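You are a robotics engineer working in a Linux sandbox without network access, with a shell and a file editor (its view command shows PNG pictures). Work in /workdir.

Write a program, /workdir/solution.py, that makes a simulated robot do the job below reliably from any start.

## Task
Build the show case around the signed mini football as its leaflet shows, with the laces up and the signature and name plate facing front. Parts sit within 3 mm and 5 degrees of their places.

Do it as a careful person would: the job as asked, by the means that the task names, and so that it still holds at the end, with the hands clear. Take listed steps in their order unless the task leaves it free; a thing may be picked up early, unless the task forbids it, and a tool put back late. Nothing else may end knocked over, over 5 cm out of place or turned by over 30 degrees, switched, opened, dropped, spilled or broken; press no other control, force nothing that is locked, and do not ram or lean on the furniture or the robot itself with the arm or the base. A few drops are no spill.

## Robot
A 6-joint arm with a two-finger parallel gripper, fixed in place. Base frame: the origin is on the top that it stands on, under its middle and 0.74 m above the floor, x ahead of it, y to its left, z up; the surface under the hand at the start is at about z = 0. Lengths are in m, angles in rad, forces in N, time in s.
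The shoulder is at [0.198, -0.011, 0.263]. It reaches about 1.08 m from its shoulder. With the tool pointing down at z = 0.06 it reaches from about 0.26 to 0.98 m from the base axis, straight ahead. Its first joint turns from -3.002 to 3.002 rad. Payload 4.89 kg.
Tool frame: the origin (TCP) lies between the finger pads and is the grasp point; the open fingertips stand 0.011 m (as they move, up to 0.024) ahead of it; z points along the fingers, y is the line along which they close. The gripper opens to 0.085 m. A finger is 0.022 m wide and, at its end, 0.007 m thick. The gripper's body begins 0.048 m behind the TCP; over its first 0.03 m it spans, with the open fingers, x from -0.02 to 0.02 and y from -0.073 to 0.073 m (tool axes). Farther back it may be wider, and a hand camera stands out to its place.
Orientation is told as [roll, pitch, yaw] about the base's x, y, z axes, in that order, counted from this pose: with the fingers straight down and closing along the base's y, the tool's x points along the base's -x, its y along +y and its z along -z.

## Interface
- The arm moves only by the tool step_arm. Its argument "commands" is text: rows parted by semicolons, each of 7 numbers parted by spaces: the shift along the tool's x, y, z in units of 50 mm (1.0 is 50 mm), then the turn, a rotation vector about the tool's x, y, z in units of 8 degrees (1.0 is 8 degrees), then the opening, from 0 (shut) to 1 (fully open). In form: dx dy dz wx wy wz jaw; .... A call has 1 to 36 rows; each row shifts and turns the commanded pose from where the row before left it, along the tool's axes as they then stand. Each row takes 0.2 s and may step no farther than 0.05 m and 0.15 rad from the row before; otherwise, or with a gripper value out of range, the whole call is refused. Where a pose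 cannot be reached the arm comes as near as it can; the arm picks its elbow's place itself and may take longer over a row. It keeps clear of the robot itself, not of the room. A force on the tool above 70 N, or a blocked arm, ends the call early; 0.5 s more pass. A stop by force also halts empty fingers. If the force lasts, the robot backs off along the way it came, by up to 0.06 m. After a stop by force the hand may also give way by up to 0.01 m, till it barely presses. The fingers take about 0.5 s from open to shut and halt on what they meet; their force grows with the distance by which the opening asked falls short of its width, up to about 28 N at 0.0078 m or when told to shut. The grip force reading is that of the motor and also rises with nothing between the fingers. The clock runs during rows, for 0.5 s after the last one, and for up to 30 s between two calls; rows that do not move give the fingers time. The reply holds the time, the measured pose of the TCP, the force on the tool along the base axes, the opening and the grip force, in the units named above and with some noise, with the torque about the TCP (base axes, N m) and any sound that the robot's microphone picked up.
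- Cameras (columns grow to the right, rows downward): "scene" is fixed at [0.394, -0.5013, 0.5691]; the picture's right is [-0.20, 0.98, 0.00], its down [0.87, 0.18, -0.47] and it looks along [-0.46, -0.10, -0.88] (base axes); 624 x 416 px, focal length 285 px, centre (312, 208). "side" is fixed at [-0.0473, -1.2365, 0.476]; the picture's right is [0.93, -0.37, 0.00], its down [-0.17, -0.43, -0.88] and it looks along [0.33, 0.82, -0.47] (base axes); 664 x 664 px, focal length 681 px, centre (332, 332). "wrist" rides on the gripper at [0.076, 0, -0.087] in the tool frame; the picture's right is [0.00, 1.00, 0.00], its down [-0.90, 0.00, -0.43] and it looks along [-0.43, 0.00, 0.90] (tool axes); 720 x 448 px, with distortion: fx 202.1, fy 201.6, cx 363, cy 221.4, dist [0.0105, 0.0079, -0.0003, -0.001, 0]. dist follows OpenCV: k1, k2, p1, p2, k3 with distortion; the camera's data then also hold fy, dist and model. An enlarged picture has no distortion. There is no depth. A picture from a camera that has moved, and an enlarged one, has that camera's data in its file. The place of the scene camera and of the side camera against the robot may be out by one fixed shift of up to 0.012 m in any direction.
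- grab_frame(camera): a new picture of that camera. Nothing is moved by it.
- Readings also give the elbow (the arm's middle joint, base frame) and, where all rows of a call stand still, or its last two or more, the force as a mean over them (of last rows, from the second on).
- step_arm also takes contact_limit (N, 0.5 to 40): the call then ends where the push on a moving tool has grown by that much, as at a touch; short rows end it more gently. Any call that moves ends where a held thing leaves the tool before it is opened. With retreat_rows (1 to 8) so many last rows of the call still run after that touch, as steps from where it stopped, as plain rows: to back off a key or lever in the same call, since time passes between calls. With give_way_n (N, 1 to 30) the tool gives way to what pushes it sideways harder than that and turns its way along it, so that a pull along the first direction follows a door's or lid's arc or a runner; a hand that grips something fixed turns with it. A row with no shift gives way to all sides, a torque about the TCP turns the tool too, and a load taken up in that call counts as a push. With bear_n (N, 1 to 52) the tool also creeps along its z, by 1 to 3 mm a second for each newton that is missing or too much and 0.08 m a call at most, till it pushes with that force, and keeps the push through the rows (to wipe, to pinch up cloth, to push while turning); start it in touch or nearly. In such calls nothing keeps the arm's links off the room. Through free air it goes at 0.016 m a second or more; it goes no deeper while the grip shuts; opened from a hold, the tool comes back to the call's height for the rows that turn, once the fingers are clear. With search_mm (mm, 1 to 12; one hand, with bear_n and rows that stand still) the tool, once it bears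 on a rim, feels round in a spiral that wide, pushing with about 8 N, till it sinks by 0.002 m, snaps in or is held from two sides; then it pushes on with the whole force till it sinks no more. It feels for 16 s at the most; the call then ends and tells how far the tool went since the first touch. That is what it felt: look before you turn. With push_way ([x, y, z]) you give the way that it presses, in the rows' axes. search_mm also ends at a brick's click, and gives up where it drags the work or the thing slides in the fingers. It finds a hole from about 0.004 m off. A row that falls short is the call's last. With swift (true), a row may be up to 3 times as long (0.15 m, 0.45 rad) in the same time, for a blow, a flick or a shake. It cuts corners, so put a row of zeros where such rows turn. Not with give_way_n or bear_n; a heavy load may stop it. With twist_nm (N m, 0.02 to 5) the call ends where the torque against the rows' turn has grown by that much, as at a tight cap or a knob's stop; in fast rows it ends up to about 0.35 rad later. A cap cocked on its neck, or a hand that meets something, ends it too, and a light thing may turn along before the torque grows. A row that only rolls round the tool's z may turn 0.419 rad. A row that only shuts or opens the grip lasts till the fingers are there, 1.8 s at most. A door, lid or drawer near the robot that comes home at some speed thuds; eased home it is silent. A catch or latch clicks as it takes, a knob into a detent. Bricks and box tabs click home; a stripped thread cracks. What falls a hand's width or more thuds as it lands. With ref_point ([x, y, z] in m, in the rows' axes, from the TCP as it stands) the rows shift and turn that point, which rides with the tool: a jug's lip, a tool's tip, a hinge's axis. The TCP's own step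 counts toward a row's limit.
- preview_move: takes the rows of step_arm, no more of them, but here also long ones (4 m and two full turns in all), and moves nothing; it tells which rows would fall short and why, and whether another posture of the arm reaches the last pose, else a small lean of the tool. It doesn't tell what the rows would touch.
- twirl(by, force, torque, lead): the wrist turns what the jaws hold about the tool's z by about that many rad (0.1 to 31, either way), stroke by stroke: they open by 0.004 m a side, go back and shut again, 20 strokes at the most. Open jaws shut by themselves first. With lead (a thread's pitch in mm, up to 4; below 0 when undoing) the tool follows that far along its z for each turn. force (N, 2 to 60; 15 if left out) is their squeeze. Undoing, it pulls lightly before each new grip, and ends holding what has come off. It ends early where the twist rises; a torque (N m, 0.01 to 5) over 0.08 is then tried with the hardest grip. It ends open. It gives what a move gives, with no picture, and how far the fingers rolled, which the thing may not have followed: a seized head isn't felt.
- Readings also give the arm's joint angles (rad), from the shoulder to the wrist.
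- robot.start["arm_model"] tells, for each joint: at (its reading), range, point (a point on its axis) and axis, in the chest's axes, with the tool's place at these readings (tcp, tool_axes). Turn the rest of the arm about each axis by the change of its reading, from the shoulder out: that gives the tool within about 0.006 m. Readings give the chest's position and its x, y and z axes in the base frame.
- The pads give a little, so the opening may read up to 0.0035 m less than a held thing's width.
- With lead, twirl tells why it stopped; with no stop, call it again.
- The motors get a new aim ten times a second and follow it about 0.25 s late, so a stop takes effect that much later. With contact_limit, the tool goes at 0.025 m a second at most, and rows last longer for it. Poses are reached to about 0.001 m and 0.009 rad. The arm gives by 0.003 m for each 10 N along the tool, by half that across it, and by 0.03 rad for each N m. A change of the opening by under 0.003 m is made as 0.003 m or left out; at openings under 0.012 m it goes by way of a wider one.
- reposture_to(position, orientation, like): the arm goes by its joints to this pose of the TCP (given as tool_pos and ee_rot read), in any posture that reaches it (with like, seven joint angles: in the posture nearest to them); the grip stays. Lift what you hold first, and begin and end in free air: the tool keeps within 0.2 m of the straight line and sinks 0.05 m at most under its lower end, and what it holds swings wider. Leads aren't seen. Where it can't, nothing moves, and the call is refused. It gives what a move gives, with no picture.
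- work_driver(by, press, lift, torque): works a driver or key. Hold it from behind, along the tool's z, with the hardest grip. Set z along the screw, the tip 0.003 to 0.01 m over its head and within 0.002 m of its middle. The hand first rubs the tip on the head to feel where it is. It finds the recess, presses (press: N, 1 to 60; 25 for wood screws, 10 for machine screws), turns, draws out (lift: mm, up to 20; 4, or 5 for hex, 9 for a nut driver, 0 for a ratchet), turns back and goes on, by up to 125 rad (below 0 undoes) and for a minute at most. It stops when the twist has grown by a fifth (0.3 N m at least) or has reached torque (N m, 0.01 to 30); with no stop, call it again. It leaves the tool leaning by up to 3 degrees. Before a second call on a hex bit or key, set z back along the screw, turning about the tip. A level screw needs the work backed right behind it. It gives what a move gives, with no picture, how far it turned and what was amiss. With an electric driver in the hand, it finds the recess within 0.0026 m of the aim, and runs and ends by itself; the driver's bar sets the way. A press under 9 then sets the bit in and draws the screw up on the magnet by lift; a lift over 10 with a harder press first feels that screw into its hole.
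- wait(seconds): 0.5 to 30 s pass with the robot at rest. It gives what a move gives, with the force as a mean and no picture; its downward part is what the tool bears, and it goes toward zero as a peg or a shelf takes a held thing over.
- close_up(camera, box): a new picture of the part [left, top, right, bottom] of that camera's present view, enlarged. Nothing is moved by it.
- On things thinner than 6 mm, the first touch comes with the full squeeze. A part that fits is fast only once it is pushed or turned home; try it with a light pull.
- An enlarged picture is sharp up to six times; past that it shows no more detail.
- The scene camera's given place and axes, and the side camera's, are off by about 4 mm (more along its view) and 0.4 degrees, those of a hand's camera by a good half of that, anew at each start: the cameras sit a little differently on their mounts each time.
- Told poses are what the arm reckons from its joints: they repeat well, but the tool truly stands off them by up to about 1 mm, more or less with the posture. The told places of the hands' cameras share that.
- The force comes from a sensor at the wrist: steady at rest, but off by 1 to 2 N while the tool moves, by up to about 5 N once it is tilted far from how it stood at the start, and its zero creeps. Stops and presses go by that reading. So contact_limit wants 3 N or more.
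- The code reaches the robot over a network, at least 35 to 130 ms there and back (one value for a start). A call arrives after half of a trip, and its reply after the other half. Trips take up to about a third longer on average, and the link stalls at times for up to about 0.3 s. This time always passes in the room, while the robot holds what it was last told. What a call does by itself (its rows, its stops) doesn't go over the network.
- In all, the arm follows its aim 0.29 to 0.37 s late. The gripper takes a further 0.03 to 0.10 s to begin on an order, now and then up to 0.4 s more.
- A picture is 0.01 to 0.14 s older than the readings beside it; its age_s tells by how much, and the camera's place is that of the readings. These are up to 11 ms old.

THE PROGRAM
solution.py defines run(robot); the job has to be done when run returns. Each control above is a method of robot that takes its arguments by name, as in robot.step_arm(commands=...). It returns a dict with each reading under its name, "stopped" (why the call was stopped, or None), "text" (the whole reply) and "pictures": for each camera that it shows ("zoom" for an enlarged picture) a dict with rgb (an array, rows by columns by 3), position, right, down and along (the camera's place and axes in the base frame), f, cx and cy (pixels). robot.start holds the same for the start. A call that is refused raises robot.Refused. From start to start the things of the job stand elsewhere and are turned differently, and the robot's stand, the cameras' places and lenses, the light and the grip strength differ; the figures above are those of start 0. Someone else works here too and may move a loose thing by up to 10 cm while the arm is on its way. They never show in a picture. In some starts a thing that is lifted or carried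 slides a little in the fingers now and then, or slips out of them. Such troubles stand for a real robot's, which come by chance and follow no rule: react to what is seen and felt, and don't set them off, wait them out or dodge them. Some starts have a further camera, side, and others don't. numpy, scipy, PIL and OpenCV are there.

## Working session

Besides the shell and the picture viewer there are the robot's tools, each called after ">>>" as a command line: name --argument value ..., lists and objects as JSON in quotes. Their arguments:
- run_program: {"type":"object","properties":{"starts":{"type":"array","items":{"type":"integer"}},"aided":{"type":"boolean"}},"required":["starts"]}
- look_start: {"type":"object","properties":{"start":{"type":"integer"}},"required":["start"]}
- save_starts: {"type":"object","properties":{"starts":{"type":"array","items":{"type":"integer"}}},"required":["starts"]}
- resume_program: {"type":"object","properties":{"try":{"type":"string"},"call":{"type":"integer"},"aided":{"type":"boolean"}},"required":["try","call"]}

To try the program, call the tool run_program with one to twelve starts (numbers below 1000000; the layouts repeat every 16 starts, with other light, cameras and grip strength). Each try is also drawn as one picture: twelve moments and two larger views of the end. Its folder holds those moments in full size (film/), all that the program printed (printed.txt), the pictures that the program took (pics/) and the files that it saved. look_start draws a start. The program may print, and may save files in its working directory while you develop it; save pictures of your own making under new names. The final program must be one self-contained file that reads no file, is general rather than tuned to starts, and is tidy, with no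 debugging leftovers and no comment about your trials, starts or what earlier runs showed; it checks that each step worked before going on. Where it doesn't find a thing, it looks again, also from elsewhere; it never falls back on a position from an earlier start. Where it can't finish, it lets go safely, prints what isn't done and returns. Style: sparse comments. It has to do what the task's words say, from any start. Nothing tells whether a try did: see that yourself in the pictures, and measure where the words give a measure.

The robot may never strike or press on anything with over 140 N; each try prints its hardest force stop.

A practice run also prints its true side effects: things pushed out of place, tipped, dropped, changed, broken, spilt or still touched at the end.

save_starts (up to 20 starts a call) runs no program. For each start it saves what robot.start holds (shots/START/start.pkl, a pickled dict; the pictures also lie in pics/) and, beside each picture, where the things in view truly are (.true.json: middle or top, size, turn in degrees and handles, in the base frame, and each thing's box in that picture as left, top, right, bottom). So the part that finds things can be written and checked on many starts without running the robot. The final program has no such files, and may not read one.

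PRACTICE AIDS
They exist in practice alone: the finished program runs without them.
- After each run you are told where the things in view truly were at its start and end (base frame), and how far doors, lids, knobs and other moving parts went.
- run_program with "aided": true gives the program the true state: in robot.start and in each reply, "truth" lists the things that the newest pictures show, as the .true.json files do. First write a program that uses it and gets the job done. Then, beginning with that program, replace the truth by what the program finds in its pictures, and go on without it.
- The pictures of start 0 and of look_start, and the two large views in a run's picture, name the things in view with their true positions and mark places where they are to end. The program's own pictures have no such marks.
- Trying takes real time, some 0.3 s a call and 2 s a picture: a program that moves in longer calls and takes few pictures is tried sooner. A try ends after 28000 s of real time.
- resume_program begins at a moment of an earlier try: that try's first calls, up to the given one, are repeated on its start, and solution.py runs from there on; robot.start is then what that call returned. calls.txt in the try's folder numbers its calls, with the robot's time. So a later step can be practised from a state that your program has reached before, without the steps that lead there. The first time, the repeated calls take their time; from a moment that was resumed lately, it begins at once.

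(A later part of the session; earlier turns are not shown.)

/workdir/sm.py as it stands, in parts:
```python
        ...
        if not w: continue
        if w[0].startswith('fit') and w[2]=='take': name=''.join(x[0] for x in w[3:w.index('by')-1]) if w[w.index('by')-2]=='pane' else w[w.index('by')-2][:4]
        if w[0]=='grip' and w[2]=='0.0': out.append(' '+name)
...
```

>>> run_program --starts '[47,48,49,50,52,53,54,55,56,57,58,59]' --aided true

```text
start 47: the program ran to its end; ended at 800 s after 617 calls; force stops 0; side effects: none; picture: runs/035_start47/film.png
truly, at the start (base frame, m): show case base middle [0.312, -0.459, 0.011], turned 81.0 degrees; ball cradle middle [0.18, -0.347, 0.012], turned -65.0 degrees; signed mini football middle [0.342, -0.274, 0.035], turned -95.0 degrees; grooved post middle [0.225, -0.735, 0.054], turned -90.0 degrees; grooved post middle [0.225, -0.797, 0.054], turned -90.0 degrees; grooved post middle [0.325, -0.735, 0.054], turned -90.0 degrees; grooved post middle [0.325, -0.797, 0.054], turned -90.0 degrees; long clear pane middle [0.363, -0.633, 0.046], turned -90.0 degrees; short clear pane middle [0.189, -0.633, 0.046], turned -90.0 degrees; short clear pane middle [0.305, -0.633, 0.046], turned -90.0 degrees; long clear pane middle [0.247, -0.633, 0.046], turned -90.0 degrees; show case lid middle [0.229, -0.137, 0.025], turned -95.0 degrees; name plate middle [0.351, -0.139, 0.022], turned -95.0 degrees; pane board middle [0.275, -0.695, 0.012], turned -90.0 degrees; football board middle [0.277, -0.193, 0.009], turned -95.0 degrees; leaflet middle [0.563, -0.388, 0.133], turned -86.0 degrees
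truly, at the end (base frame, m): show case base middle [0.312, -0.459, 0.011], turned 81.0 degrees; ball cradle middle [0.303, -0.458, 0.025], turned -99.0 degrees; signed mini football middle [0.303, -0.457, 0.054], turned 81.0 degrees; grooved post middle [0.249, -0.512, 0.053], turned -99.0 degrees; grooved post middle [0.268, -0.39, 0.053], turned -99.0 degrees; grooved post middle [0.338, -0.526, 0.053], turned -99.0 degrees; grooved post middle [0.356, -0.403, 0.053], turned -98.0 degrees; long clear pane middle [0.259, -0.452, 0.059], turned -99.0 degrees; short clear pane middle [0.312, -0.397, 0.059], turned -9.0 degrees; short clear pane middle [0.294, -0.519, 0.059], turned -9.0 degrees; long clear pane middle [0.347, -0.466, 0.059], turned -99.0 degrees; show case lid middle [0.302, -0.457, 0.105], turned -99.0 degrees; name plate middle [0.372, -0.469, 0.027], turned 81.0 degrees; leaflet middle [0.563, -0.388, 0.133], turned -86.0 degrees; pane board middle [0.274, -0.695, 0.012], turned -90.0 degrees; football board middle [0.276, -0.193, 0.009], turned -95.0 degrees
the show case is built

start 48: the program ran to its end; ended at 828 s after 696 calls; force stops 0; side effects: none; picture: runs/035_start48/film.png
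truly, at the start (base frame, m): show case base middle [0.204, -0.512, 0.011], turned -91.0 degrees; ball cradle middle [0.234, -0.335, 0.017], turned -105.0 degrees; signed mini football middle [0.367, -0.329, 0.035], turned -90.0 degrees; grooved post middle [0.225, -0.785, 0.054], turned -90.0 degrees; grooved post middle [0.225, -0.847, 0.054], turned -90.0 degrees; grooved post middle [0.325, -0.785, 0.054], turned -90.0 degrees; grooved post middle [0.325, -0.847, 0.054], turned -90.0 degrees; long clear pane middle [0.363, -0.683, 0.046], turned -90.0 degrees; short clear pane middle [0.189, -0.683, 0.046], turned -90.0 degrees; short clear pane middle [0.305, -0.683, 0.046], turned -90.0 degrees; long clear pane middle [0.247, -0.683, 0.046], turned -90.0 degrees; show case lid middle [0.243, -0.203, 0.025], turned -90.0 degrees; name plate middle [0.365, -0.194, 0.022], turned -90.0 degrees; football board middle [0.295, -0.255, 0.009], turned -90.0 degrees; leaflet middle [0.55, -0.51, 0.133], turned -95.0 degrees; pane board middle [0.275, -0.745, 0.012], turned -90.0 degrees
truly, at the end (base frame, m): show case base middle [0.204, -0.512, 0.011], turned -91.0 degrees; ball cradle middle [0.214, -0.513, 0.025], turned -90.0 degrees; signed mini football middle [0.214, -0.513, 0.054], turned -91.0 degrees; grooved post middle [0.17, -0.45, 0.053], turned -91.0 degrees; grooved post middle [0.168, -0.574, 0.053], turned -91.0 degrees; grooved post middle [0.259, -0.451, 0.053], turned -91.0 degrees; grooved post middle [0.258, -0.575, 0.053], turned -91.0 degrees; long clear pane middle [0.169, -0.512, 0.059], turned -91.0 degrees; short clear pane middle [0.214, -0.451, 0.059], turned -1.0 degrees; short clear pane middle [0.214, -0.574, 0.059], turned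 179.0 degrees; long clear pane middle [0.259, -0.513, 0.059], turned -90.0 degrees; show case lid middle [0.213, -0.513, 0.105], turned -90.0 degrees; name plate middle [0.144, -0.512, 0.027], turned -91.0 degrees; pane board middle [0.275, -0.745, 0.012], turned -90.0 degrees; leaflet middle [0.55, -0.51, 0.133], turned -95.0 degrees; football board middle [0.295, -0.255, 0.009], turned -90.0 degrees
the show case is built

start 49: the program ran to its end; ended at 874 s after 720 calls; force stops 0; side effects: none; picture: runs/035_start49/film.png
truly, at the start (base frame, m): show case base middle [0.206, -0.451, 0.011], turned 101.0 degrees; ball cradle middle [0.19, -0.304, 0.017], turned -127.0 degrees; signed mini football middle [0.365, -0.262, 0.035], turned -83.0 degrees; grooved post middle [0.225, -0.735, 0.054], turned -90.0 degrees; grooved post middle [0.225, -0.797, 0.054], turned -90.0 degrees; grooved post middle [0.325, -0.735, 0.054], turned -90.0 degrees; grooved post middle [0.325, -0.797, 0.054], turned -90.0 degrees; long clear pane middle [0.364, -0.633, 0.046], turned -90.0 degrees; short clear pane middle [0.19, -0.633, 0.046], turned -90.0 degrees; short clear pane middle [0.306, -0.633, 0.046], turned -90.0 degrees; long clear pane middle [0.248, -0.633, 0.046], turned -90.0 degrees; show case lid middle [0.226, -0.151, 0.025], turned -83.0 degrees; name plate middle [0.346, -0.128, 0.022], turned -83.0 degrees; pane board middle [0.275, -0.695, 0.012], turned -90.0 degrees
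truly, at the end (base frame, m): show case base middle [0.206, -0.451, 0.011], turned 101.0 degrees; ball cradle middle [0.197, -0.453, 0.025], turned -78.0 degrees; signed mini football middle [0.196, -0.452, 0.054], turned 101.0 degrees; grooved post middle [0.252, -0.505, 0.053], turned -79.0 degrees; grooved post middle [0.228, -0.383, 0.053], turned -78.0 degrees; grooved post middle [0.164, -0.522, 0.053], turned -79.0 degrees; grooved post middle [0.14, -0.401, 0.053], turned -79.0 degrees; long clear pane middle [0.241, -0.444, 0.059], turned -79.0 degrees; short clear pane middle [0.207, -0.513, 0.059], turned -168.0 degrees; short clear pane middle [0.183, -0.392, 0.059], turned -169.0 degrees; long clear pane middle [0.152, -0.461, 0.059], turned -79.0 degrees; show case lid middle [0.195, -0.452, 0.105], turned -79.0 degrees; name plate middle [0.265, -0.439, 0.027], turned 101.0 degrees; pane board middle [0.275, -0.695, 0.012], turned -90.0 degrees; football board middle [0.284, -0.196, 0.009], turned -83.0 degrees; leaflet middle [0.574, -0.451, 0.133], turned -90.0 degrees
the show case is built

start 50: the program ran to its end; ended at 807 s after 734 calls; force stops 0; side effects: none; picture: runs/035_start50/film.png
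truly, at the start (base frame, m): show case base middle [0.301, -0.5, 0.011], turned 75.0 degrees; ball cradle middle [0.217, -0.35, 0.017], turned -106.0 degrees; signed mini football middle [0.359, -0.312, 0.035], turned -84.0 degrees; grooved post middle [0.225, -0.785, 0.054], turned -90.0 degrees; grooved post middle [0.225, -0.847, 0.054], turned -90.0 degrees; grooved post middle [0.325, -0.785, 0.054], turned -90.0 degrees; grooved post middle [0.325, -0.847, 0.054], turned -90.0 degrees; long clear pane middle [0.364, -0.683, 0.046], turned -90.0 degrees; short clear pane middle [0.19, -0.683, 0.046], turned -90.0 degrees; short clear pane middle [0.306, -0.683, 0.046], turned -90.0 degrees; long clear pane middle [0.248, -0.683, 0.046], turned -90.0 degrees; show case lid middle [0.222, -0.199, 0.025], turned -84.0 degrees; name plate middle [0.342, -0.178, 0.022], turned -84.0 degrees; football board middle [0.279, -0.245, 0.009], turned -84.0 degrees; leaflet middle [0.56, -0.486, 0.133], turned -90.0 degrees; pane board middle [0.275, -0.745, 0.012], turned -90.0 degrees
truly, at the end (base frame, m): show case base middle [0.301, -0.5, 0.011], turned 75.0 degrees; ball cradle middle [0.292, -0.498, 0.025], turned -105.0 degrees; signed mini football middle [0.291, -0.498, 0.054], turned 75.0 degrees; grooved post middle [0.232, -0.545, 0.053], turned -105.0 degrees; grooved post middle [0.264, -0.426, 0.053], turned -105.0 degrees; grooved post middle [0.319, -0.569, 0.053], turned -105.0 degrees; grooved post middle [0.351, -0.449, 0.053], turned -105.0 degrees; long clear pane middle [0.335, -0.509, 0.059], turned -105.0 degrees; short clear pane middle [0.307, -0.438, 0.059], turned -15.0 degrees; short clear pane middle [0.274, -0.557, 0.059], turned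 -15.0 degrees; long clear pane middle [0.247, -0.486, 0.059], turned -105.0 degrees; show case lid middle [0.292, -0.499, 0.105], turned -105.0 degrees; name plate middle [0.359, -0.515, 0.027], turned 75.0 degrees; leaflet middle [0.56, -0.486, 0.133], turned -90.0 degrees; pane board middle [0.275, -0.745, 0.012], turned -90.0 degrees; football board middle [0.279, -0.245, 0.009], turned -84.0 degrees
the show case is built

start 52: the program ran to its end; ended at 751 s after 659 calls; force stops 0; side effects: none; picture: runs/035_start52/film.png
truly, at the start (base frame, m): show case base middle [0.233, -0.518, 0.011], turned -90.0 degrees; ball cradle middle [0.088, -0.641, 0.008], turned 32.0 degrees; signed mini football middle [0.378, -0.329, 0.035], turned -79.0 degrees; grooved post middle [0.225, -0.785, 0.054], turned -90.0 degrees; grooved post middle [0.225, -0.847, 0.054], turned -90.0 degrees; grooved post middle [0.325, -0.785, 0.054], turned -90.0 degrees; grooved post middle [0.325, -0.847, 0.054], turned -90.0 degrees; long clear pane middle [0.363, -0.683, 0.046], turned -90.0 degrees; short clear pane middle [0.189, -0.683, 0.046], turned -90.0 degrees; short clear pane middle [0.305, -0.683, 0.046], turned -90.0 degrees; long clear pane middle [0.247, -0.683, 0.046], turned -90.0 degrees; show case lid middle [0.233, -0.227, 0.025], turned -79.0 degrees; name plate middle [0.351, -0.197, 0.022], turned -79.0 degrees; leaflet middle [0.571, -0.514, 0.133], turned -90.0 degrees; football board middle [0.293, -0.269, 0.009], turned -79.0 degrees; yellow towel middle [0.404, 0.025, 0.023], its own corners [[0.306, -0.022, 0.003], [0.431, 0.007, 0.003], [0.474, 0.111, 0.003], [0.266, 0.035, 0.003]], 26% lying open
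truly, at the end (base frame, m): show case base middle [0.233, -0.518, 0.011], turned -90.0 degrees; ball cradle middle [0.243, -0.519, 0.025], turned 90.0 degrees; signed mini football middle [0.243, -0.519, 0.054], turned -90.0 degrees; grooved post middle [0.198, -0.457, 0.053], turned -90.0 degrees; grooved post middle [0.199, -0.58, 0.053], turned -90.0 degrees; grooved post middle [0.288, -0.456, 0.053], turned -90.0 degrees; grooved post middle [0.289, -0.58, 0.053], turned -90.0 degrees; long clear pane middle [0.199, -0.519, 0.059], turned -90.0 degrees; short clear pane middle [0.243, -0.457, 0.059], turned -180.0 degrees; short clear pane middle [0.243, -0.58, 0.059], turned -179.0 degrees; long clear pane middle [0.289, -0.519, 0.059], turned -90.0 degrees; show case lid middle [0.243, -0.519, 0.105], turned -90.0 degrees; name plate middle [0.173, -0.519, 0.027], turned -90.0 degrees; pane board middle [0.275, -0.745, 0.012], turned -90.0 degrees; leaflet middle [0.571, -0.514, 0.133], turned -90.0 degrees; football board middle [0.293, -0.269, 0.009], turned -79.0 degrees
the show case is built

start 53: the program ran to its end; ended at 730 s after 646 calls; force stops 0; side effects: none; picture: runs/035_start53/film.png
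truly, at the start (base frame, m): show case base middle [0.194, -0.508, 0.011], turned -91.0 degrees; ball cradle middle [0.203, -0.339, 0.017], turned 15.0 degrees; signed mini football middle [0.368, -0.33, 0.035], turned -88.0 degrees; grooved post middle [0.225, -0.782, 0.054], turned -90.0 degrees; grooved post middle [0.226, -0.844, 0.054], turned -90.0 degrees; grooved post middle [0.325, -0.781, 0.054], turned -90.0 degrees; grooved post middle [0.326, -0.843, 0.054], turned -90.0 degrees; long clear pane middle [0.363, -0.679, 0.046], turned -90.0 degrees; short clear pane middle [0.189, -0.68, 0.046], turned -90.0 degrees; short clear pane middle [0.305, -0.68, 0.046], turned -90.0 degrees; long clear pane middle [0.247, -0.68, 0.046], turned -90.0 degrees; show case lid middle [0.241, -0.207, 0.025], turned -88.0 degrees; name plate middle [0.362, -0.196, 0.022], turned -88.0 degrees; leaflet middle [0.533, -0.52, 0.133], turned -88.0 degrees; football board middle [0.294, -0.258, 0.009], turned -88.0 degrees
truly, at the end (base frame, m): show case base middle [0.194, -0.508, 0.011], turned -91.0 degrees; ball cradle middle [0.204, -0.509, 0.025], turned 89.0 degrees; signed mini football middle [0.204, -0.508, 0.054], turned -91.0 degrees; grooved post middle [0.161, -0.445, 0.053], turned -91.0 degrees; grooved post middle [0.158, -0.569, 0.053], turned -91.0 degrees; grooved post middle [0.251, -0.447, 0.053], turned -91.0 degrees; grooved post middle [0.248, -0.571, 0.053], turned -91.0 degrees; long clear pane middle [0.16, -0.506, 0.059], turned -91.0 degrees; short clear pane middle [0.207, -0.446, 0.059], turned -1.0 degrees; short clear pane middle [0.203, -0.57, 0.059], turned -1.0 degrees; long clear pane middle [0.25, -0.509, 0.059], turned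 -91.0 degrees; show case lid middle [0.204, -0.509, 0.105], turned -91.0 degrees; name plate middle [0.134, -0.507, 0.027], turned -91.0 degrees; pane board middle [0.275, -0.742, 0.012], turned -90.0 degrees; leaflet middle [0.533, -0.52, 0.133], turned -88.0 degrees; football board middle [0.293, -0.258, 0.009], turned -88.0 degrees
the show case is built

start 54: the program ran to its end; ended at 2322 s after 1739 calls; force stops 0; side effects: none; picture: runs/035_start54/film.png
truly, at the start (base frame, m): show case base middle [0.233, -0.403, 0.011], turned -97.0 degrees; ball cradle middle [0.081, -0.232, 0.008], turned 20.0 degrees; signed mini football middle [0.347, -0.23, 0.035], turned -90.0 degrees; grooved post middle [0.225, -0.685, 0.054], turned -90.0 degrees; grooved post middle [0.225, -0.747, 0.054], turned -90.0 degrees; grooved post middle [0.325, -0.685, 0.054], turned -90.0 degrees; grooved post middle [0.325, -0.747, 0.054], turned -90.0 degrees; long clear pane middle [0.364, -0.583, 0.046], turned -90.0 degrees; short clear pane middle [0.19, -0.583, 0.046], turned -90.0 degrees; short clear pane middle [0.306, -0.583, 0.046], turned -90.0 degrees; long clear pane middle [0.248, -0.583, 0.046], turned -90.0 degrees; show case lid middle [0.223, -0.103, 0.025], turned -90.0 degrees; name plate middle [0.345, -0.095, 0.022], turned -90.0 degrees; pane board middle [0.275, -0.645, 0.012], turned -90.0 degrees
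truly, at the end (base frame, m): show case base middle [0.233, -0.403, 0.011], turned -97.0 degrees; ball cradle middle [0.243, -0.405, 0.025], turned 83.0 degrees; signed mini football middle [0.242, -0.406, 0.054], turned -98.0 degrees; grooved post middle [0.206, -0.338, 0.053], turned -97.0 degrees; grooved post middle [0.225, -0.464, 0.03], turned -95.0 degrees; grooved post middle [0.295, -0.349, 0.053], turned -97.0 degrees; grooved post middle [0.279, -0.472, 0.053], turned -98.0 degrees; long clear pane middle [0.371, -0.565, 0.046], turned -91.0 degrees; short clear pane middle [0.25, -0.343, 0.059], turned -7.0 degrees; short clear pane middle [0.324, -0.579, 0.023], turned -91.0 degrees; long clear pane middle [0.255, -0.563, 0.053], turned -92.0 degrees; show case lid middle [0.223, -0.103, 0.025], turned -90.0 degrees; name plate middle [0.174, -0.395, 0.027], turned -97.0 degrees; pane board middle [0.28, -0.624, 0.012], turned -91.0 degrees; red t-shirt middle [0.403, -0.941, 0.032], its own corners (two of the hem, then the upper outer ends) [[0.324, -0.945, 0.001], [0.397, -0.937, 0.001], [0.453, -1.039, 0.001], [0.349, -0.864, 0.001]], the middle of its top edge [0.487, -0.963, 0.005], 20% lying open; leaflet middle [0.545, -0.333, 0.133], turned -80.0 degrees
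trying again: the arm did not get there (stopped in row 14: the held thing left the tool; the commanded pose is now the measured one)
trying again: the short pane does not go in
trying again: the short pane does not go in
trying again: the short pane does not go in
trying again: the short pane does not go in
trying again: the short pane does not go in
stopped: the short pane failed too often; not built in: short pane, long pane, long pane, lid

start 55: the program ran to its end; ended at 818 s after 652 calls; force stops 0; side effects: none; picture: runs/035_start55/film.png
truly, at the start (base frame, m): show case base middle [0.264, -0.412, 0.011], turned -9.0 degrees; ball cradle middle [0.051, -0.53, 0.008], turned 160.0 degrees; signed mini football middle [0.363, -0.218, 0.035], turned -83.0 degrees; grooved post middle [0.225, -0.685, 0.054], turned -90.0 degrees; grooved post middle [0.225, -0.747, 0.054], turned -90.0 degrees; grooved post middle [0.325, -0.685, 0.054], turned -90.0 degrees; grooved post middle [0.325, -0.747, 0.054], turned -90.0 degrees; long clear pane middle [0.364, -0.583, 0.046], turned -90.0 degrees; short clear pane middle [0.19, -0.583, 0.046], turned -90.0 degrees; short clear pane middle [0.306, -0.583, 0.046], turned -90.0 degrees; long clear pane middle [0.248, -0.583, 0.046], turned -90.0 degrees; show case lid middle [0.225, -0.107, 0.025], turned -83.0 degrees; name plate middle [0.345, -0.084, 0.022], turned -83.0 degrees; leaflet middle [0.531, -0.357, 0.133], turned -89.0 degrees; football board middle [0.283, -0.152, 0.009], turned -83.0 degrees
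truly, at the end (base frame, m): show case base middle [0.264, -0.412, 0.011], turned -9.0 degrees; ball cradle middle [0.266, -0.402, 0.025], turned 171.0 degrees; signed mini football middle [0.266, -0.402, 0.054], turned -10.0 degrees; grooved post middle [0.197, -0.436, 0.053], turned -99.0 degrees; grooved post middle [0.32, -0.456, 0.053], turned -100.0 degrees; grooved post middle [0.212, -0.348, 0.053], turned -100.0 degrees; grooved post middle [0.334, -0.368, 0.053], turned -99.0 degrees; long clear pane middle [0.258, -0.446, 0.059], turned -9.0 degrees; short clear pane middle [0.328, -0.412, 0.059], turned -99.0 degrees; short clear pane middle [0.205, -0.392, 0.059], turned -99.0 degrees; long clear pane middle [0.273, -0.358, 0.059], turned -9.0 degrees; show case lid middle [0.265, -0.402, 0.105], turned -9.0 degrees; name plate middle [0.255, -0.471, 0.027], turned -9.0 degrees; leaflet middle [0.531, -0.357, 0.133], turned -89.0 degrees; football board middle [0.283, -0.152, 0.009], turned -83.0 degrees; pane board middle [0.276, -0.645, 0.012], turned -90.0 degrees
trying again: the cradle is not where it was
the show case is built

start 56: the program ran to its end; ended at 701 s after 608 calls; force stops 0; side effects: none; picture: runs/035_start56/film.png
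truly, at the start (base frame, m): show case base middle [0.285, -0.523, 0.011], turned -1.0 degrees; ball cradle middle [0.141, -0.483, 0.008], turned 103.0 degrees; signed mini football middle [0.339, -0.372, 0.035], turned -98.0 degrees; grooved post middle [0.225, -0.785, 0.054], turned -90.0 degrees; grooved post middle [0.225, -0.847, 0.054], turned -90.0 degrees; grooved post middle [0.325, -0.785, 0.054], turned -90.0 degrees; grooved post middle [0.325, -0.847, 0.054], turned -90.0 degrees; long clear pane middle [0.363, -0.683, 0.046], turned -90.0 degrees; short clear pane middle [0.189, -0.683, 0.046], turned -90.0 degrees; short clear pane middle [0.305, -0.683, 0.046], turned -90.0 degrees; long clear pane middle [0.247, -0.683, 0.046], turned -90.0 degrees; show case lid middle [0.235, -0.228, 0.025], turned -98.0 degrees; name plate middle [0.357, -0.238, 0.022], turned -98.0 degrees; football board middle [0.279, -0.287, 0.009], turned -98.0 degrees; pane board middle [0.275, -0.745, 0.012], turned -90.0 degrees; leaflet middle [0.542, -0.453, 0.133], turned -92.0 degrees
truly, at the end (base frame, m): show case base middle [0.285, -0.523, 0.011], turned -1.0 degrees; ball cradle middle [0.285, -0.513, 0.025], turned 180.0 degrees; signed mini football middle [0.285, -0.513, 0.054], turned 0.0 degrees; grooved post middle [0.223, -0.467, 0.053], turned -90.0 degrees; grooved post middle [0.232, -0.847, 0.054], turned -90.0 degrees; grooved post middle [0.223, -0.557, 0.053], turned -90.0 degrees; grooved post middle [0.344, -0.711, 0.017], turned 76.0 degrees; long clear pane middle [0.371, -0.682, 0.046], turned -90.0 degrees; short clear pane middle [0.196, -0.684, 0.046], turned -90.0 degrees; short clear pane middle [0.312, -0.683, 0.046], turned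 -90.0 degrees; long clear pane middle [0.254, -0.683, 0.046], turned -90.0 degrees; show case lid middle [0.235, -0.228, 0.025], turned -98.0 degrees; name plate middle [0.284, -0.583, 0.027], turned 0.0 degrees; pane board middle [0.282, -0.745, 0.012], turned -90.0 degrees; red t-shirt middle [0.403, -1.041, 0.032], its own corners (two of the hem, then the upper outer ends) [[0.324, -1.045, 0.001], [0.396, -1.037, 0.001], [0.452, -1.139, 0.001], [0.348, -0.964, 0.001]], the middle of its top edge [0.487, -1.064, 0.005], 20% lying open; leaflet middle [0.542, -0.453, 0.133], turned -92.0 degrees
trying again: the arm did not get there (stopped in row 4: the held thing left the tool; the commanded pose is now the measured one)
trying again: no way to grip the lying post
trying again: the arm did not get there (stopped in row 7: the held thing left the tool; the commanded pose is now the measured one)
trying again: no way to grip the lying post
trying again: no way to grip the lying post
stopped: the post failed too often; not built in: post, post, short pane, short pane, long pane, long pane, lid

start 57: the program ran to its end; ended at 886 s after 758 calls; force stops 0; side effects: none; picture: runs/035_start57/film.png
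truly, at the start (base frame, m): show case base middle [0.324, -0.506, 0.011], turned 84.0 degrees; ball cradle middle [0.149, -0.35, 0.013], turned 173.0 degrees; signed mini football middle [0.355, -0.337, 0.035], turned -87.0 degrees; grooved post middle [0.227, -0.79, 0.054], turned -87.0 degrees; grooved post middle [0.229, -0.852, 0.054], turned -87.0 degrees; grooved post middle [0.326, -0.785, 0.054], turned -87.0 degrees; grooved post middle [0.329, -0.847, 0.054], turned -87.0 degrees; long clear pane middle [0.36, -0.682, 0.046], turned -87.0 degrees; short clear pane middle [0.186, -0.69, 0.046], turned -87.0 degrees; short clear pane middle [0.302, -0.684, 0.046], turned -87.0 degrees; long clear pane middle [0.244, -0.687, 0.046], turned -87.0 degrees; show case lid middle [0.224, -0.216, 0.025], turned -87.0 degrees; name plate middle [0.346, -0.202, 0.022], turned -87.0 degrees; football board middle [0.279, -0.266, 0.009], turned -87.0 degrees
truly, at the end (base frame, m): show case base middle [0.324, -0.506, 0.011], turned 84.0 degrees; ball cradle middle [0.315, -0.505, 0.025], turned -95.0 degrees; signed mini football middle [0.314, -0.503, 0.054], turned 85.0 degrees; grooved post middle [0.264, -0.562, 0.053], turned -96.0 degrees; grooved post middle [0.276, -0.438, 0.053], turned -95.0 degrees; grooved post middle [0.353, -0.571, 0.053], turned -96.0 degrees; grooved post middle [0.365, -0.447, 0.053], turned -95.0 degrees; long clear pane middle [0.27, -0.5, 0.059], turned -96.0 degrees; short clear pane middle [0.321, -0.443, 0.059], turned -6.0 degrees; short clear pane middle [0.309, -0.566, 0.059], turned -6.0 degrees; long clear pane middle [0.36, -0.509, 0.059], turned -96.0 degrees; show case lid middle [0.315, -0.504, 0.105], turned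 -96.0 degrees; name plate middle [0.384, -0.511, 0.027], turned 84.0 degrees; leaflet middle [0.573, -0.447, 0.133], turned -90.0 degrees; pane board middle [0.273, -0.748, 0.012], turned -87.0 degrees; football board middle [0.275, -0.266, 0.009], turned -87.0 degrees
trying again: the arm did not get there (stopped in row 7: the held thing left the tool; the commanded pose is now the measured one)
trying again: the fingers missed the lid
the show case is built

start 58: the program ran to its end; ended at 766 s after 639 calls; force stops 0; side effects: none; picture: runs/035_start58/film.png
truly, at the start (base frame, m): show case base middle [0.239, -0.458, 0.011], turned -92.0 degrees; ball cradle middle [0.171, -0.304, 0.017], turned -22.0 degrees; signed mini football middle [0.36, -0.287, 0.035], turned -94.0 degrees; grooved post middle [0.225, -0.735, 0.054], turned -90.0 degrees; grooved post middle [0.225, -0.797, 0.054], turned -90.0 degrees; grooved post middle [0.325, -0.735, 0.054], turned -90.0 degrees; grooved post middle [0.325, -0.797, 0.054], turned -90.0 degrees; long clear pane middle [0.363, -0.633, 0.046], turned -90.0 degrees; short clear pane middle [0.189, -0.633, 0.046], turned -90.0 degrees; short clear pane middle [0.305, -0.633, 0.046], turned -90.0 degrees; long clear pane middle [0.247, -0.633, 0.046], turned -90.0 degrees; show case lid middle [0.244, -0.152, 0.025], turned -94.0 degrees; name plate middle [0.367, -0.152, 0.022], turned -94.0 degrees; pane board middle [0.275, -0.695, 0.012], turned -90.0 degrees
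truly, at the end (base frame, m): show case base middle [0.239, -0.458, 0.011], turned -92.0 degrees; ball cradle middle [0.249, -0.458, 0.025], turned -92.0 degrees; signed mini football middle [0.25, -0.459, 0.054], turned -92.0 degrees; grooved post middle [0.206, -0.395, 0.053], turned -92.0 degrees; grooved post middle [0.202, -0.518, 0.053], turned -92.0 degrees; grooved post middle [0.297, -0.398, 0.053], turned -91.0 degrees; grooved post middle [0.292, -0.522, 0.053], turned -93.0 degrees; long clear pane middle [0.204, -0.456, 0.059], turned -92.0 degrees; short clear pane middle [0.251, -0.397, 0.059], turned -2.0 degrees; short clear pane middle [0.247, -0.52, 0.059], turned -2.0 degrees; long clear pane middle [0.294, -0.46, 0.059], turned -92.0 degrees; show case lid middle [0.249, -0.458, 0.105], turned -92.0 degrees; name plate middle [0.179, -0.456, 0.027], turned -92.0 degrees; pane board middle [0.278, -0.695, 0.012], turned -90.0 degrees; leaflet middle [0.565, -0.476, 0.133], turned -95.0 degrees; football board middle [0.291, -0.207, 0.009], turned -94.0 degrees
trying again: the arm did not get there (stopped in row 7: the held thing left the tool; the commanded pose is now the measured one)
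the show case is built

start 59: the program ran to its end; ended at 785 s after 715 calls; force stops 0; side effects: none; picture: runs/035_start59/film.png
truly, at the start (base frame, m): show case base middle [0.238, -0.488, 0.011], turned -90.0 degrees; ball cradle middle [0.245, -0.355, 0.017], turned 59.0 degrees; signed mini football middle [0.347, -0.33, 0.035], turned -90.0 degrees; grooved post middle [0.225, -0.785, 0.054], turned -90.0 degrees; grooved post middle [0.225, -0.847, 0.054], turned -90.0 degrees; grooved post middle [0.325, -0.785, 0.054], turned -90.0 degrees; grooved post middle [0.325, -0.847, 0.054], turned -90.0 degrees; long clear pane middle [0.364, -0.683, 0.046], turned -90.0 degrees; short clear pane middle [0.19, -0.683, 0.046], turned -90.0 degrees; short clear pane middle [0.306, -0.683, 0.046], turned -90.0 degrees; long clear pane middle [0.248, -0.683, 0.046], turned -90.0 degrees; show case lid middle [0.223, -0.203, 0.025], turned -90.0 degrees; name plate middle [0.345, -0.195, 0.022], turned -90.0 degrees
truly, at the end (base frame, m): show case base middle [0.238, -0.488, 0.011], turned -90.0 degrees; ball cradle middle [0.248, -0.489, 0.025], turned 90.0 degrees; signed mini football middle [0.248, -0.489, 0.054], turned -90.0 degrees; grooved post middle [0.203, -0.427, 0.053], turned -90.0 degrees; grooved post middle [0.204, -0.551, 0.053], turned -89.0 degrees; grooved post middle [0.293, -0.426, 0.053], turned -90.0 degrees; grooved post middle [0.294, -0.55, 0.053], turned -90.0 degrees; long clear pane middle [0.203, -0.488, 0.059], turned -90.0 degrees; short clear pane middle [0.248, -0.426, 0.059], turned -180.0 degrees; short clear pane middle [0.248, -0.551, 0.059], turned -180.0 degrees; long clear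 pane middle [0.294, -0.488, 0.059], turned -89.0 degrees; show case lid middle [0.248, -0.488, 0.105], turned -89.0 degrees; name plate middle [0.178, -0.489, 0.027], turned -90.0 degrees; football board middle [0.275, -0.255, 0.009], turned -90.0 degrees; leaflet middle [0.563, -0.434, 0.133], turned -96.0 degrees; pane board middle [0.275, -0.745, 0.012], turned -90.0 degrees
the show case is built
```

```bash
cd /workdir && cp solution.py v7_dev.py && sed -i "s/w\[2\]=='take'/w[2] in ('take','pick_up')/" sm.py && python3 sm.py '035_*'; python3 sm.py '034_*'
```

```text
035_start47 615 n=12 worst long pane 2.0mm 0deg tilt 0 
     crad. foot. plat. post. post. post. post. sp. sp. lp. lp. lid.
035_start48 694 n=12 worst short pane 1.3mm 0deg tilt 0 
     crad. foot. plat. post. post. post. post. sp. sp. lp.(8) lp. lid.
035_start49 718 n=12 worst lid 1.6mm 0deg tilt 0 
     crad. foot. plat... post. post post. post. post. sp.... sp. lp. lp. lid.
035_start50 732 n=12 worst lid 1.6mm 0deg tilt 0 
     crad. foot. plat.... post. post. post. post. sp. sp. lp. lp. lid.
035_start52 657 n=12 worst long pane 1.6mm 0deg tilt 0 
     crad. foot. plat. post. post post. post. post. post sp. sp. lp. lp. lid.
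035_start53 644 n=12 worst short pane 2.1mm 0deg tilt 0 
     crad. foot. plat. post. post. post. post. sp. sp. lp. lp. lid.
035_start54 1737 n=12 worst lid 312.3mm 7deg tilt 0 FAIL 
     crad. foot.(2) plat. post. post post. post[OUT z144] post. sp. sp.[stop].[stop](7).[stop].[stop].[stop](9)(-5).[stop].[stop].[stop](7)..[stop]<the short pane does not go in>.. sp(3).[stop].[stop].[stop].[stop].[stop].[stop].[stop].[stop]..[stop]<the short pane does not go in>... sp.[stop](6).[stop].[stop].[stop].[stop].[stop].[stop].[stop]..<the short pane does not go in>(13). sp.[stop].[stop].[stop].[stop].[stop].[stop].[stop].[stop].[stop].[stop]<the short pane does not go in>. sp.[stop].[stop].[stop].[stop].[stop].[stop].[stop].[stop]..[stop]<the short pane does not go in>......(7).... !!stopped: the short pane failed too often; not built in: shor
035_start55 650 n=12 worst post 1.2mm 0deg tilt 0 
    <the cradle is not where it was> crad. foot. plat(4). post. post post. post. post. sp(4). sp. lp. lp. lid.
035_start56 606 n=12 worst lid 300.4mm 83deg tilt 0 FAIL 
     crad. foot. plat... post. post. post[OUT z210] post.<no way to grip the lying post> post[OUT z71] post[stop][stop][stop][stop][stop][stop][stop][stop][stop][stop]<no way to grip the lying post><no way to grip the lying post> !!stopped: the post failed too often; not built in: post, post
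035_start57 756 n=12 worst football 2.0mm 1deg tilt 0 
     crad. foot. plat[OUT z92] plat... post. post. post. post. sp. sp. lp(12). lp. lid<the fingers missed the lid> lid.
035_start58 637 n=12 worst football 1.4mm 0deg tilt 0 
     crad. foot. plat[OUT z87] plat. post. post. post. post. sp. sp(-0/-2d). lp(3). lp. lid.
035_start59 713 n=12 worst post 1.6mm 1deg tilt 0 
     crad. foot(9). plat. post. post. post. post. sp. sp. lp. lp. lid.
034_start46 694 n=12 worst lid 1.3mm 0deg tilt 0 
     crad. foot. plat. post(14). post. post. post. sp. sp[OUT z148] sp. lp. lp. lid.
```

View /workdir/runs/035_start54/film.png

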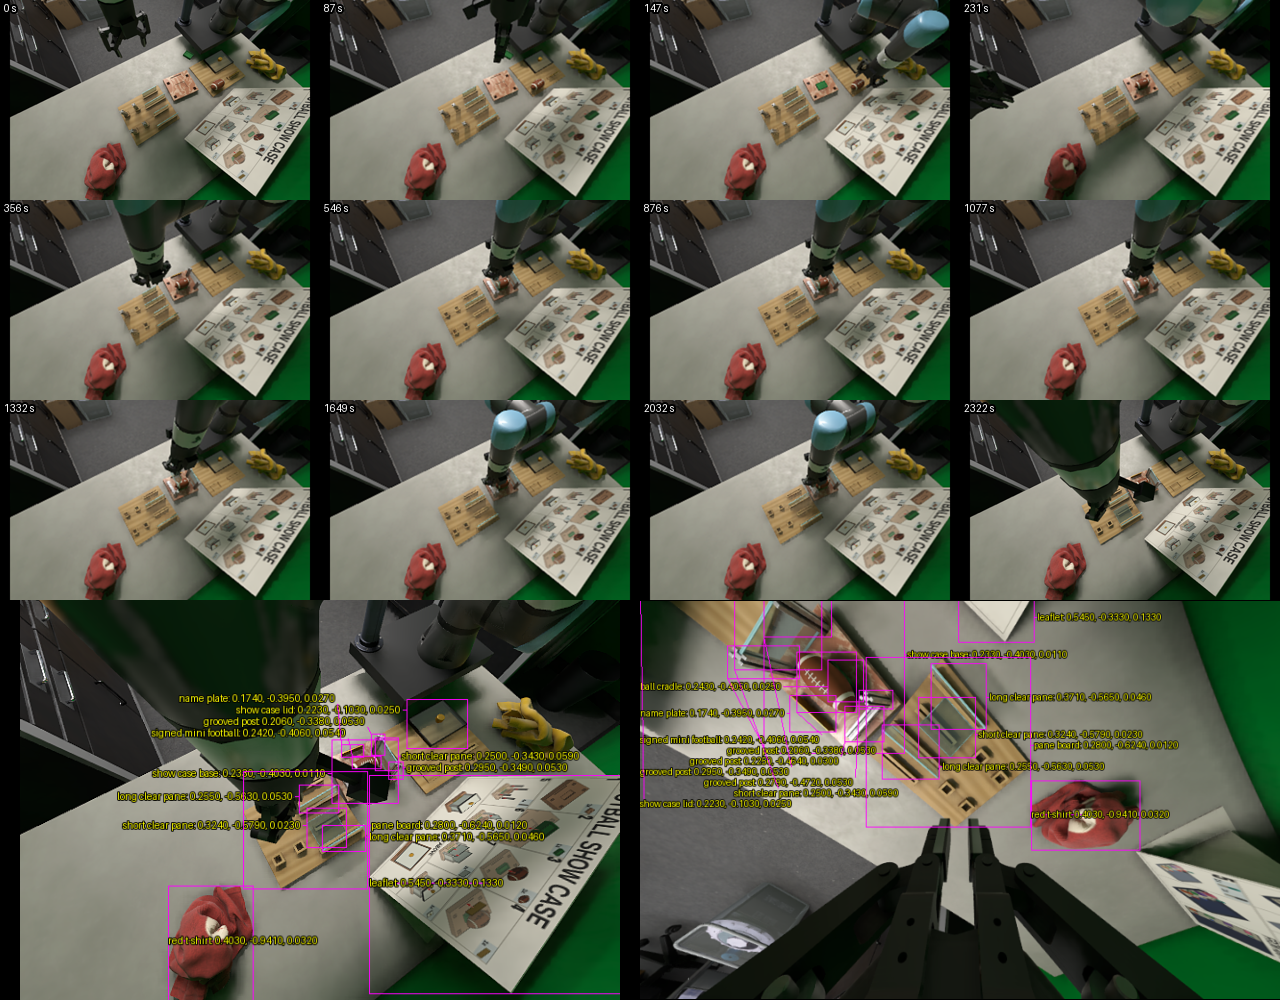

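```bash
cd /workdir && ./lg 035_start54 190 | grep -v "search" | awk '/STOP/&&!f{f=1;n=NR} {a[NR]=$0} END{for(i=n-22;i<n+34;i++)print a[i]}'
```

```text
 fit51 c206 lean name plate 0.92 by [-0.2 -0.5 0. ] [3.8 -0. 0.2] -> [172.6 -396.7 27. ] [3.8 -0.2 -97.2] ERR [0.6 -1.7 -0. ] yaw -97.0 tilt 3
 fit52 c209 measure_base base 0.83 by [-0.6 -0.1 0.3] [-0. 0. 0.2] -> [232.9 -404.3 11.3] [0. -0.1 -97.3] ERR [-0.1 -1.3 0.3] yaw -97.0 tilt 0
 grip c211 0.0 -> 2.8 22.8 [-0.5 0. 0.4] tool [172.7 -396.6 48.7] [0. 0. -97.] t 287.9
 grip c212 12.8 -> 12.9 0.0 [-0.2 -0.4 0.5] tool [172.7 -396.6 48.6] [0. 0. -97.1] t 289.5
 fit53 c217 measure_base base 0.67 by [0.3 -0. -0.4] [-0. -0. -0.] -> [232.9 -404.6 10.9] [0. -0.1 -97.4] ERR [-0.1 -1.6 -0.1] yaw -97.0 tilt 0
 fit54 c217 lean name plate 0.98 by [-0.3 0.5 0.1] [0.8 0. -0.5] -> [173.5 -396.5 26.9] [0.8 -0.1 -97.9] ERR [0.5 -1.5 -0.1] yaw -97.0 tilt 0
 fit55 c227 inspect post 1.00 by [0.1 1.1 0.7] [0.1 0. -1.5] -> [324.8 -686.2 54.2] [0.1 0. 0.1] ERR [-0.2 -1.2 0.2] yaw -90.0 tilt 0
 fit56 c230 pick_up post 1.00 by [0.3 0.3 0.2] [-0.2 0. -0.1] -> [325.1 -685.9 53.7] [-0.1 0.1 -0. ] ERR [0.1 -0.9 -0.3] yaw -90.0 tilt 0
 grip c232 0.0 -> 14.7 27.6 [0.1 0. 1.2] tool [325.8 -686.4 91.3] [-0.1 -0.2 0.1] t 312.4
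 fit57 c235 measure_held post 0.87 by [0.2 0. 0.7] [-0. -0.1 0. ] -> [296.1 -349.5 107. ] [-0.1 0.2 -7.4] ERR [0.1 -0.5 -0. ] yaw -97.0 tilt 0 slid -0.7 0 [0.87 0.83 0.68 0.69 0.69 0.64 0.57
 fit64 c236 measure_base base 0.92 by [0. -0.3 0.4] [-0. -0. 0.] -> [232.6 -404.6 11.3] [0. -0.1 -97.3] ERR [-0.4 -1.6 0.3] yaw -97.0 tilt 0
 settle True 8 calls, off [-0.16 -0.16 0.06] max 0.23 tilt [-2.1 1.7 0.8]
 feel c252 to 101.4 -> False went 9.1 [(0.1, -0.2, 0.5), (0.1, 0.7, 1.4), (0.0, -0.1, 0.0)] rel [-0.3 0.3 12. ] [0.2 -0.1 -0. ]
 feel c262 to 89.0 -> True went 11.5 [(-0.2, -0.5, 0.2), (0.0, -0.1, 0.1), (0.1, 0.5, 3.3)] rel [-0.3 0.1 0.5] [0.1 -0.1 -0. ]
 grip c263 24.7 -> 25.3 0.1 [-0.4 0.1 0.4] tool [295.1 -349.7 88.6] [0. -0.3 -7.4] t 350.1
 fit65 c265 measure_base base 0.93 by [-0.3 -0.3 0.2] [-0. 0. -0.] -> [232.3 -404.2 11.4] [0. -0.1 -97.4] ERR [-0.7 -1.2 0.4] yaw -97.0 tilt 0
 fit66 c266 check post 0.95 by [-0.1 0.2 -0.4] [-0.3 -0. -0.6] -> [294.9 -349.5 52.4] [-0.2 -0.2 -98. ] ERR [-0.1 -0.5 -0.6] yaw -97.0 tilt 0
 fit67 c270 measure_base base 0.69 by [0.1 0.3 -0.5] [-0. -0. 0.1] -> [232.6 -404.3 10.9] [0. -0.1 -97.2] ERR [-0.4 -1.3 -0.1] yaw -97.0 tilt 0
 fit68 c270 lean name plate 0.95 by [-0.3 0.9 0.1] [-0.1 0. 0. ] -> [173.6 -396.5 26.9] [-0.1 -0.1 -97.2] ERR [-0.4 -1.5 -0.1] yaw -97.0 tilt 0
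 fit69 c281 inspect post 1.00 by [0.6 -0.1 0.9] [-0. 0. 0.4] -> [224.8 -748.6 54.4] [-0. 0. 0.7] ERR [-0.2 -1.6 0.4] yaw -90.0 tilt 0
 fit70 c284 pick_up post 1.00 by [0.2 0.6 0.3] [-0.1 0. -0.6] -> [225. -747.9 53.8] [-0.2 0.1 0.1] ERR [0. -0.9 -0.2] yaw -90.0 tilt 0
 grip c286 0.0 -> 14.7 28.6 [-0.2 -0.4 0.9] tool [224.9 -747.8 90.6] [-0.2 0.1 -0.1] t 372.2
 STOP 288 stopped in row 14: the held thing left the tool; the commanded pose is now the measured one [0.1, 0.1, 0.3] [0.1885, -0.4618, 0.144]
 TEXT 288 heard: thud
 TEXT 288 stopped in row 14: the held thing left the tool; the commanded pose is now the measured one
trying again: the arm did not get there (stopped in row 14: the held thing left the tool; the commanded pose is now the measured one)
 grip c289 10.0 -> 9.9 0.0 [0.2 0. 0.3] tool [188.5 -461.7 143.9] [0. -0.4 -7.2] t 379.9
 fit71 c291 measure_base base 0.87 by [-0.1 0.7 -0.1] [-0. 0. 0.] -> [233.4 -404.3 10.8] [-0. -0.1 -97.2] ERR [0.4 -1.3 -0.2] yaw -97.0 tilt 0
 fit72 c292 check post 0.52 by [0.3 1.7 -0.2] [-0.1 0.6 1.3] -> [192.3 -461.8 52.2] [-0.1 0.4 -96. ]
 fit73 c296 measure_base base 0.58 by [-0.2 -0.6 0.2] [0. 0. -0.1] -> [232.8 -404.1 11. ] [0. -0.1 -97.3] ERR [-0.2 -1.1 -0. ] yaw -97.0 tilt 0
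 fit74 c296 lean name plate 0.95 by [-0.4 0.8 0.1] [-0.2 0. 0. ] -> [173.7 -396.1 27. ] [-0.2 -0.1 -97.3] ERR [-0.3 -1.1 0. ] yaw -97.0 tilt 0
 fit75 c324 inspect post 1.00 by [0.1 0.7 1.1] [-0.1 -0. 0.1] -> [324.8 -748.3 54.6] [-0.1 -0. 0.7] ERR [-0.2 -1.3 0.6] yaw -90.0 tilt 0
 fit76 c327 pick_up post 0.94 by [-0.1 0.6 -0. ] [-0.1 0. -0.2] -> [324.7 -747.7 53.5] [-0.2 0. 0.5] ERR [-0.3 -0.7 -0.5] yaw -90.0 tilt 0
 grip c329 0.0 -> 14.7 27.6 [0.1 -0.1 0.7] tool [325. -748.3 90.4] [0.3 0.3 90.4] t 403.8
 fit77 c332 measure_held post 0.98 by [0.1 -0.5 -0.7] [-0. -0.1 0. ] -> [280.7 -471.6 105.7] [0.1 -0.1 -7.2] ERR [-0.3 -0.6 -0.3] yaw -97.0 tilt 0 slid 0.7 0 [0.98 0.98 0.89 0.77 0.77 0.75 0
 fit84 c333 measure_base base 0.50 by [-0.1 -0.3 -0.1] [0. 0. 0.] -> [232.5 -403.9 10.9] [0. -0.1 -97.3] ERR [-0.5 -0.9 -0.1] yaw -97.0 tilt 0
 settle True 11 calls, off [0.04 0.26 -0.42] max 0.28 tilt [-0.2 -3. 2.2]
 feel c352 to 102.1 -> False went 8.9 [(0.2, -0.5, 0.3), (-0.1, -0.7, 0.3), (0.1, -0.6, 0.1)] rel [-0.1 0.3 11.7] [-0. 0.2 -0.1]
 feel c362 to 88.9 -> True went 11.0 [(-0.4, -0.3, -0.1), (-0.1, 0.1, 2.0), (-0.4, 0.9, 5.8)] rel [0.3 -0. 0.7] [-0. 0.2 -0.1]
 grip c363 24.7 -> 25.3 0.0 [0. -0.1 0.1] tool [278.9 -473. 90.8] [0.2 0.4 82.6] t 445.6
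 fit85 c365 measure_base base 0.63 by [0. 0.1 0. ] [0. 0. 0.] -> [232.6 -403.9 10.9] [0. -0.1 -97.2] ERR [-0.4 -0.9 -0.1] yaw -97.0 tilt 0
 fit86 c366 check post 0.99 by [0.6 0.2 0.7] [0. -0. -0.2] -> [279.4 -472.9 53.2] [0. -0.2 -97.5] ERR [-0.6 -0.9 0.2] yaw -98.0 tilt 0
 fit87 c370 measure_base base 0.67 by [0.2 0.1 -0. ] [-0. -0. -0.2] -> [232.7 -404.2 10.9] [0. -0.1 -97.4] ERR [-0.3 -1.2 -0.1] yaw -97.0 tilt 0
 fit88 c370 lean name plate 0.97 by [-0.3 0.7 0.1] [0.1 -0. 0. ] -> [173.6 -396.2 26.9] [0.1 -0.1 -97.4] ERR [-0.4 -1.2 -0.1] yaw -97.0 tilt 0
 fit89 c376 inspect short pane 0.83 by [-0.4 0. 0.4] [2.1 0.1 0.1] -> [188.8 -584.4 46.4] [2.1 0.1 89.9] ERR [-1.2 -1.4 0.4] yaw -90.0 tilt 2
 fit90 c379 pick_up short pane 1.00 by [0.6 0. -0.4] [0.6 0. -0.1] -> [188.8 -583.8 45.5] [2.7 0.1 89.8] ERR [-1.2 -0.8 -0.5] yaw -90.0 tilt 2
 grip c381 0.0 -> 2.8 23.3 [-0.4 -0.6 0.5] tool [190.1 -584.3 77.8] [-2.7 -0.2 -90.1] t 470.5
 fit91 c384 measure_held short pane 0.65 by [0.1 -0.1 0.3] [-0. -0.6 -0. ] -> [251.2 -344.6 173.8] [0.2 0.7 172.4] ERR [0.2 -0.6 -0.2] yaw -8.0 tilt 0 slid -0.3 0 [0.65 0.65 0.65 0.62 0.56 0
 fit97 c385 measure_base base 0.71 by [0.5 -0.1 0.2] [-0. -0. 0.3] -> [232.5 -404.6 11.1] [-0. -0.1 -97.1] ERR [-0.5 -1.6 0.1] yaw -97.0 tilt 0
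 settle True 5 calls, off [0.05 0.05 -0.03] max 0.08 tilt [-2.4 -0.9 -0.2]
 feel c398 to 163.9 -> False went 9.0 [(0.1, -0.4, 0.3), (-0.2, -0.2, 0.1), (-0.6, -0.8, 0.1)] rel [0.1 -0.1 73. ] [-0.1 -0.1 0. ]
 feel c410 to 89.7 -> True went 13.0 [(-0.4, -0.5, 0.3), (0.1, -0.3, 0.5), (-0.4, 0.2, 3.5)] rel [0.3 -0.2 0.1] [-0.1 -0. 0. ]
 grip c411 12.8 -> 12.9 0.0 [-0.2 -0.5 0.5] tool [250.1 -343.9 89.9] [-0. 0.5 -7.1] t 511.6
 fit98 c413 measure_base base 0.65 by [-0.4 0.1 0.3] [-0. -0. -0.] -> [232.7 -404.2 11.4] [-0. -0.1 -97.1] ERR [-0.3 -1.2 0.4] yaw -97.0 tilt 0
 fit99 c414 check short pane 0.95 by [-0.8 -0.4 0.4] [-0.6 -0. 0.1] -> [249.3 -344. 59.7] [-0.8 -0. -7.1] ERR [-0.7 -1. 0.7] yaw -7.0 tilt 0
 fit100 c418 measure_base base 0.72 by [0.1 0.2 -0.5] [-0. -0. -0.1] -> [232.8 -404.4 10.9] [-0. -0.1 -97.3] ERR [-0.2 -1.4 -0.1] yaw -97.0 tilt 0
```

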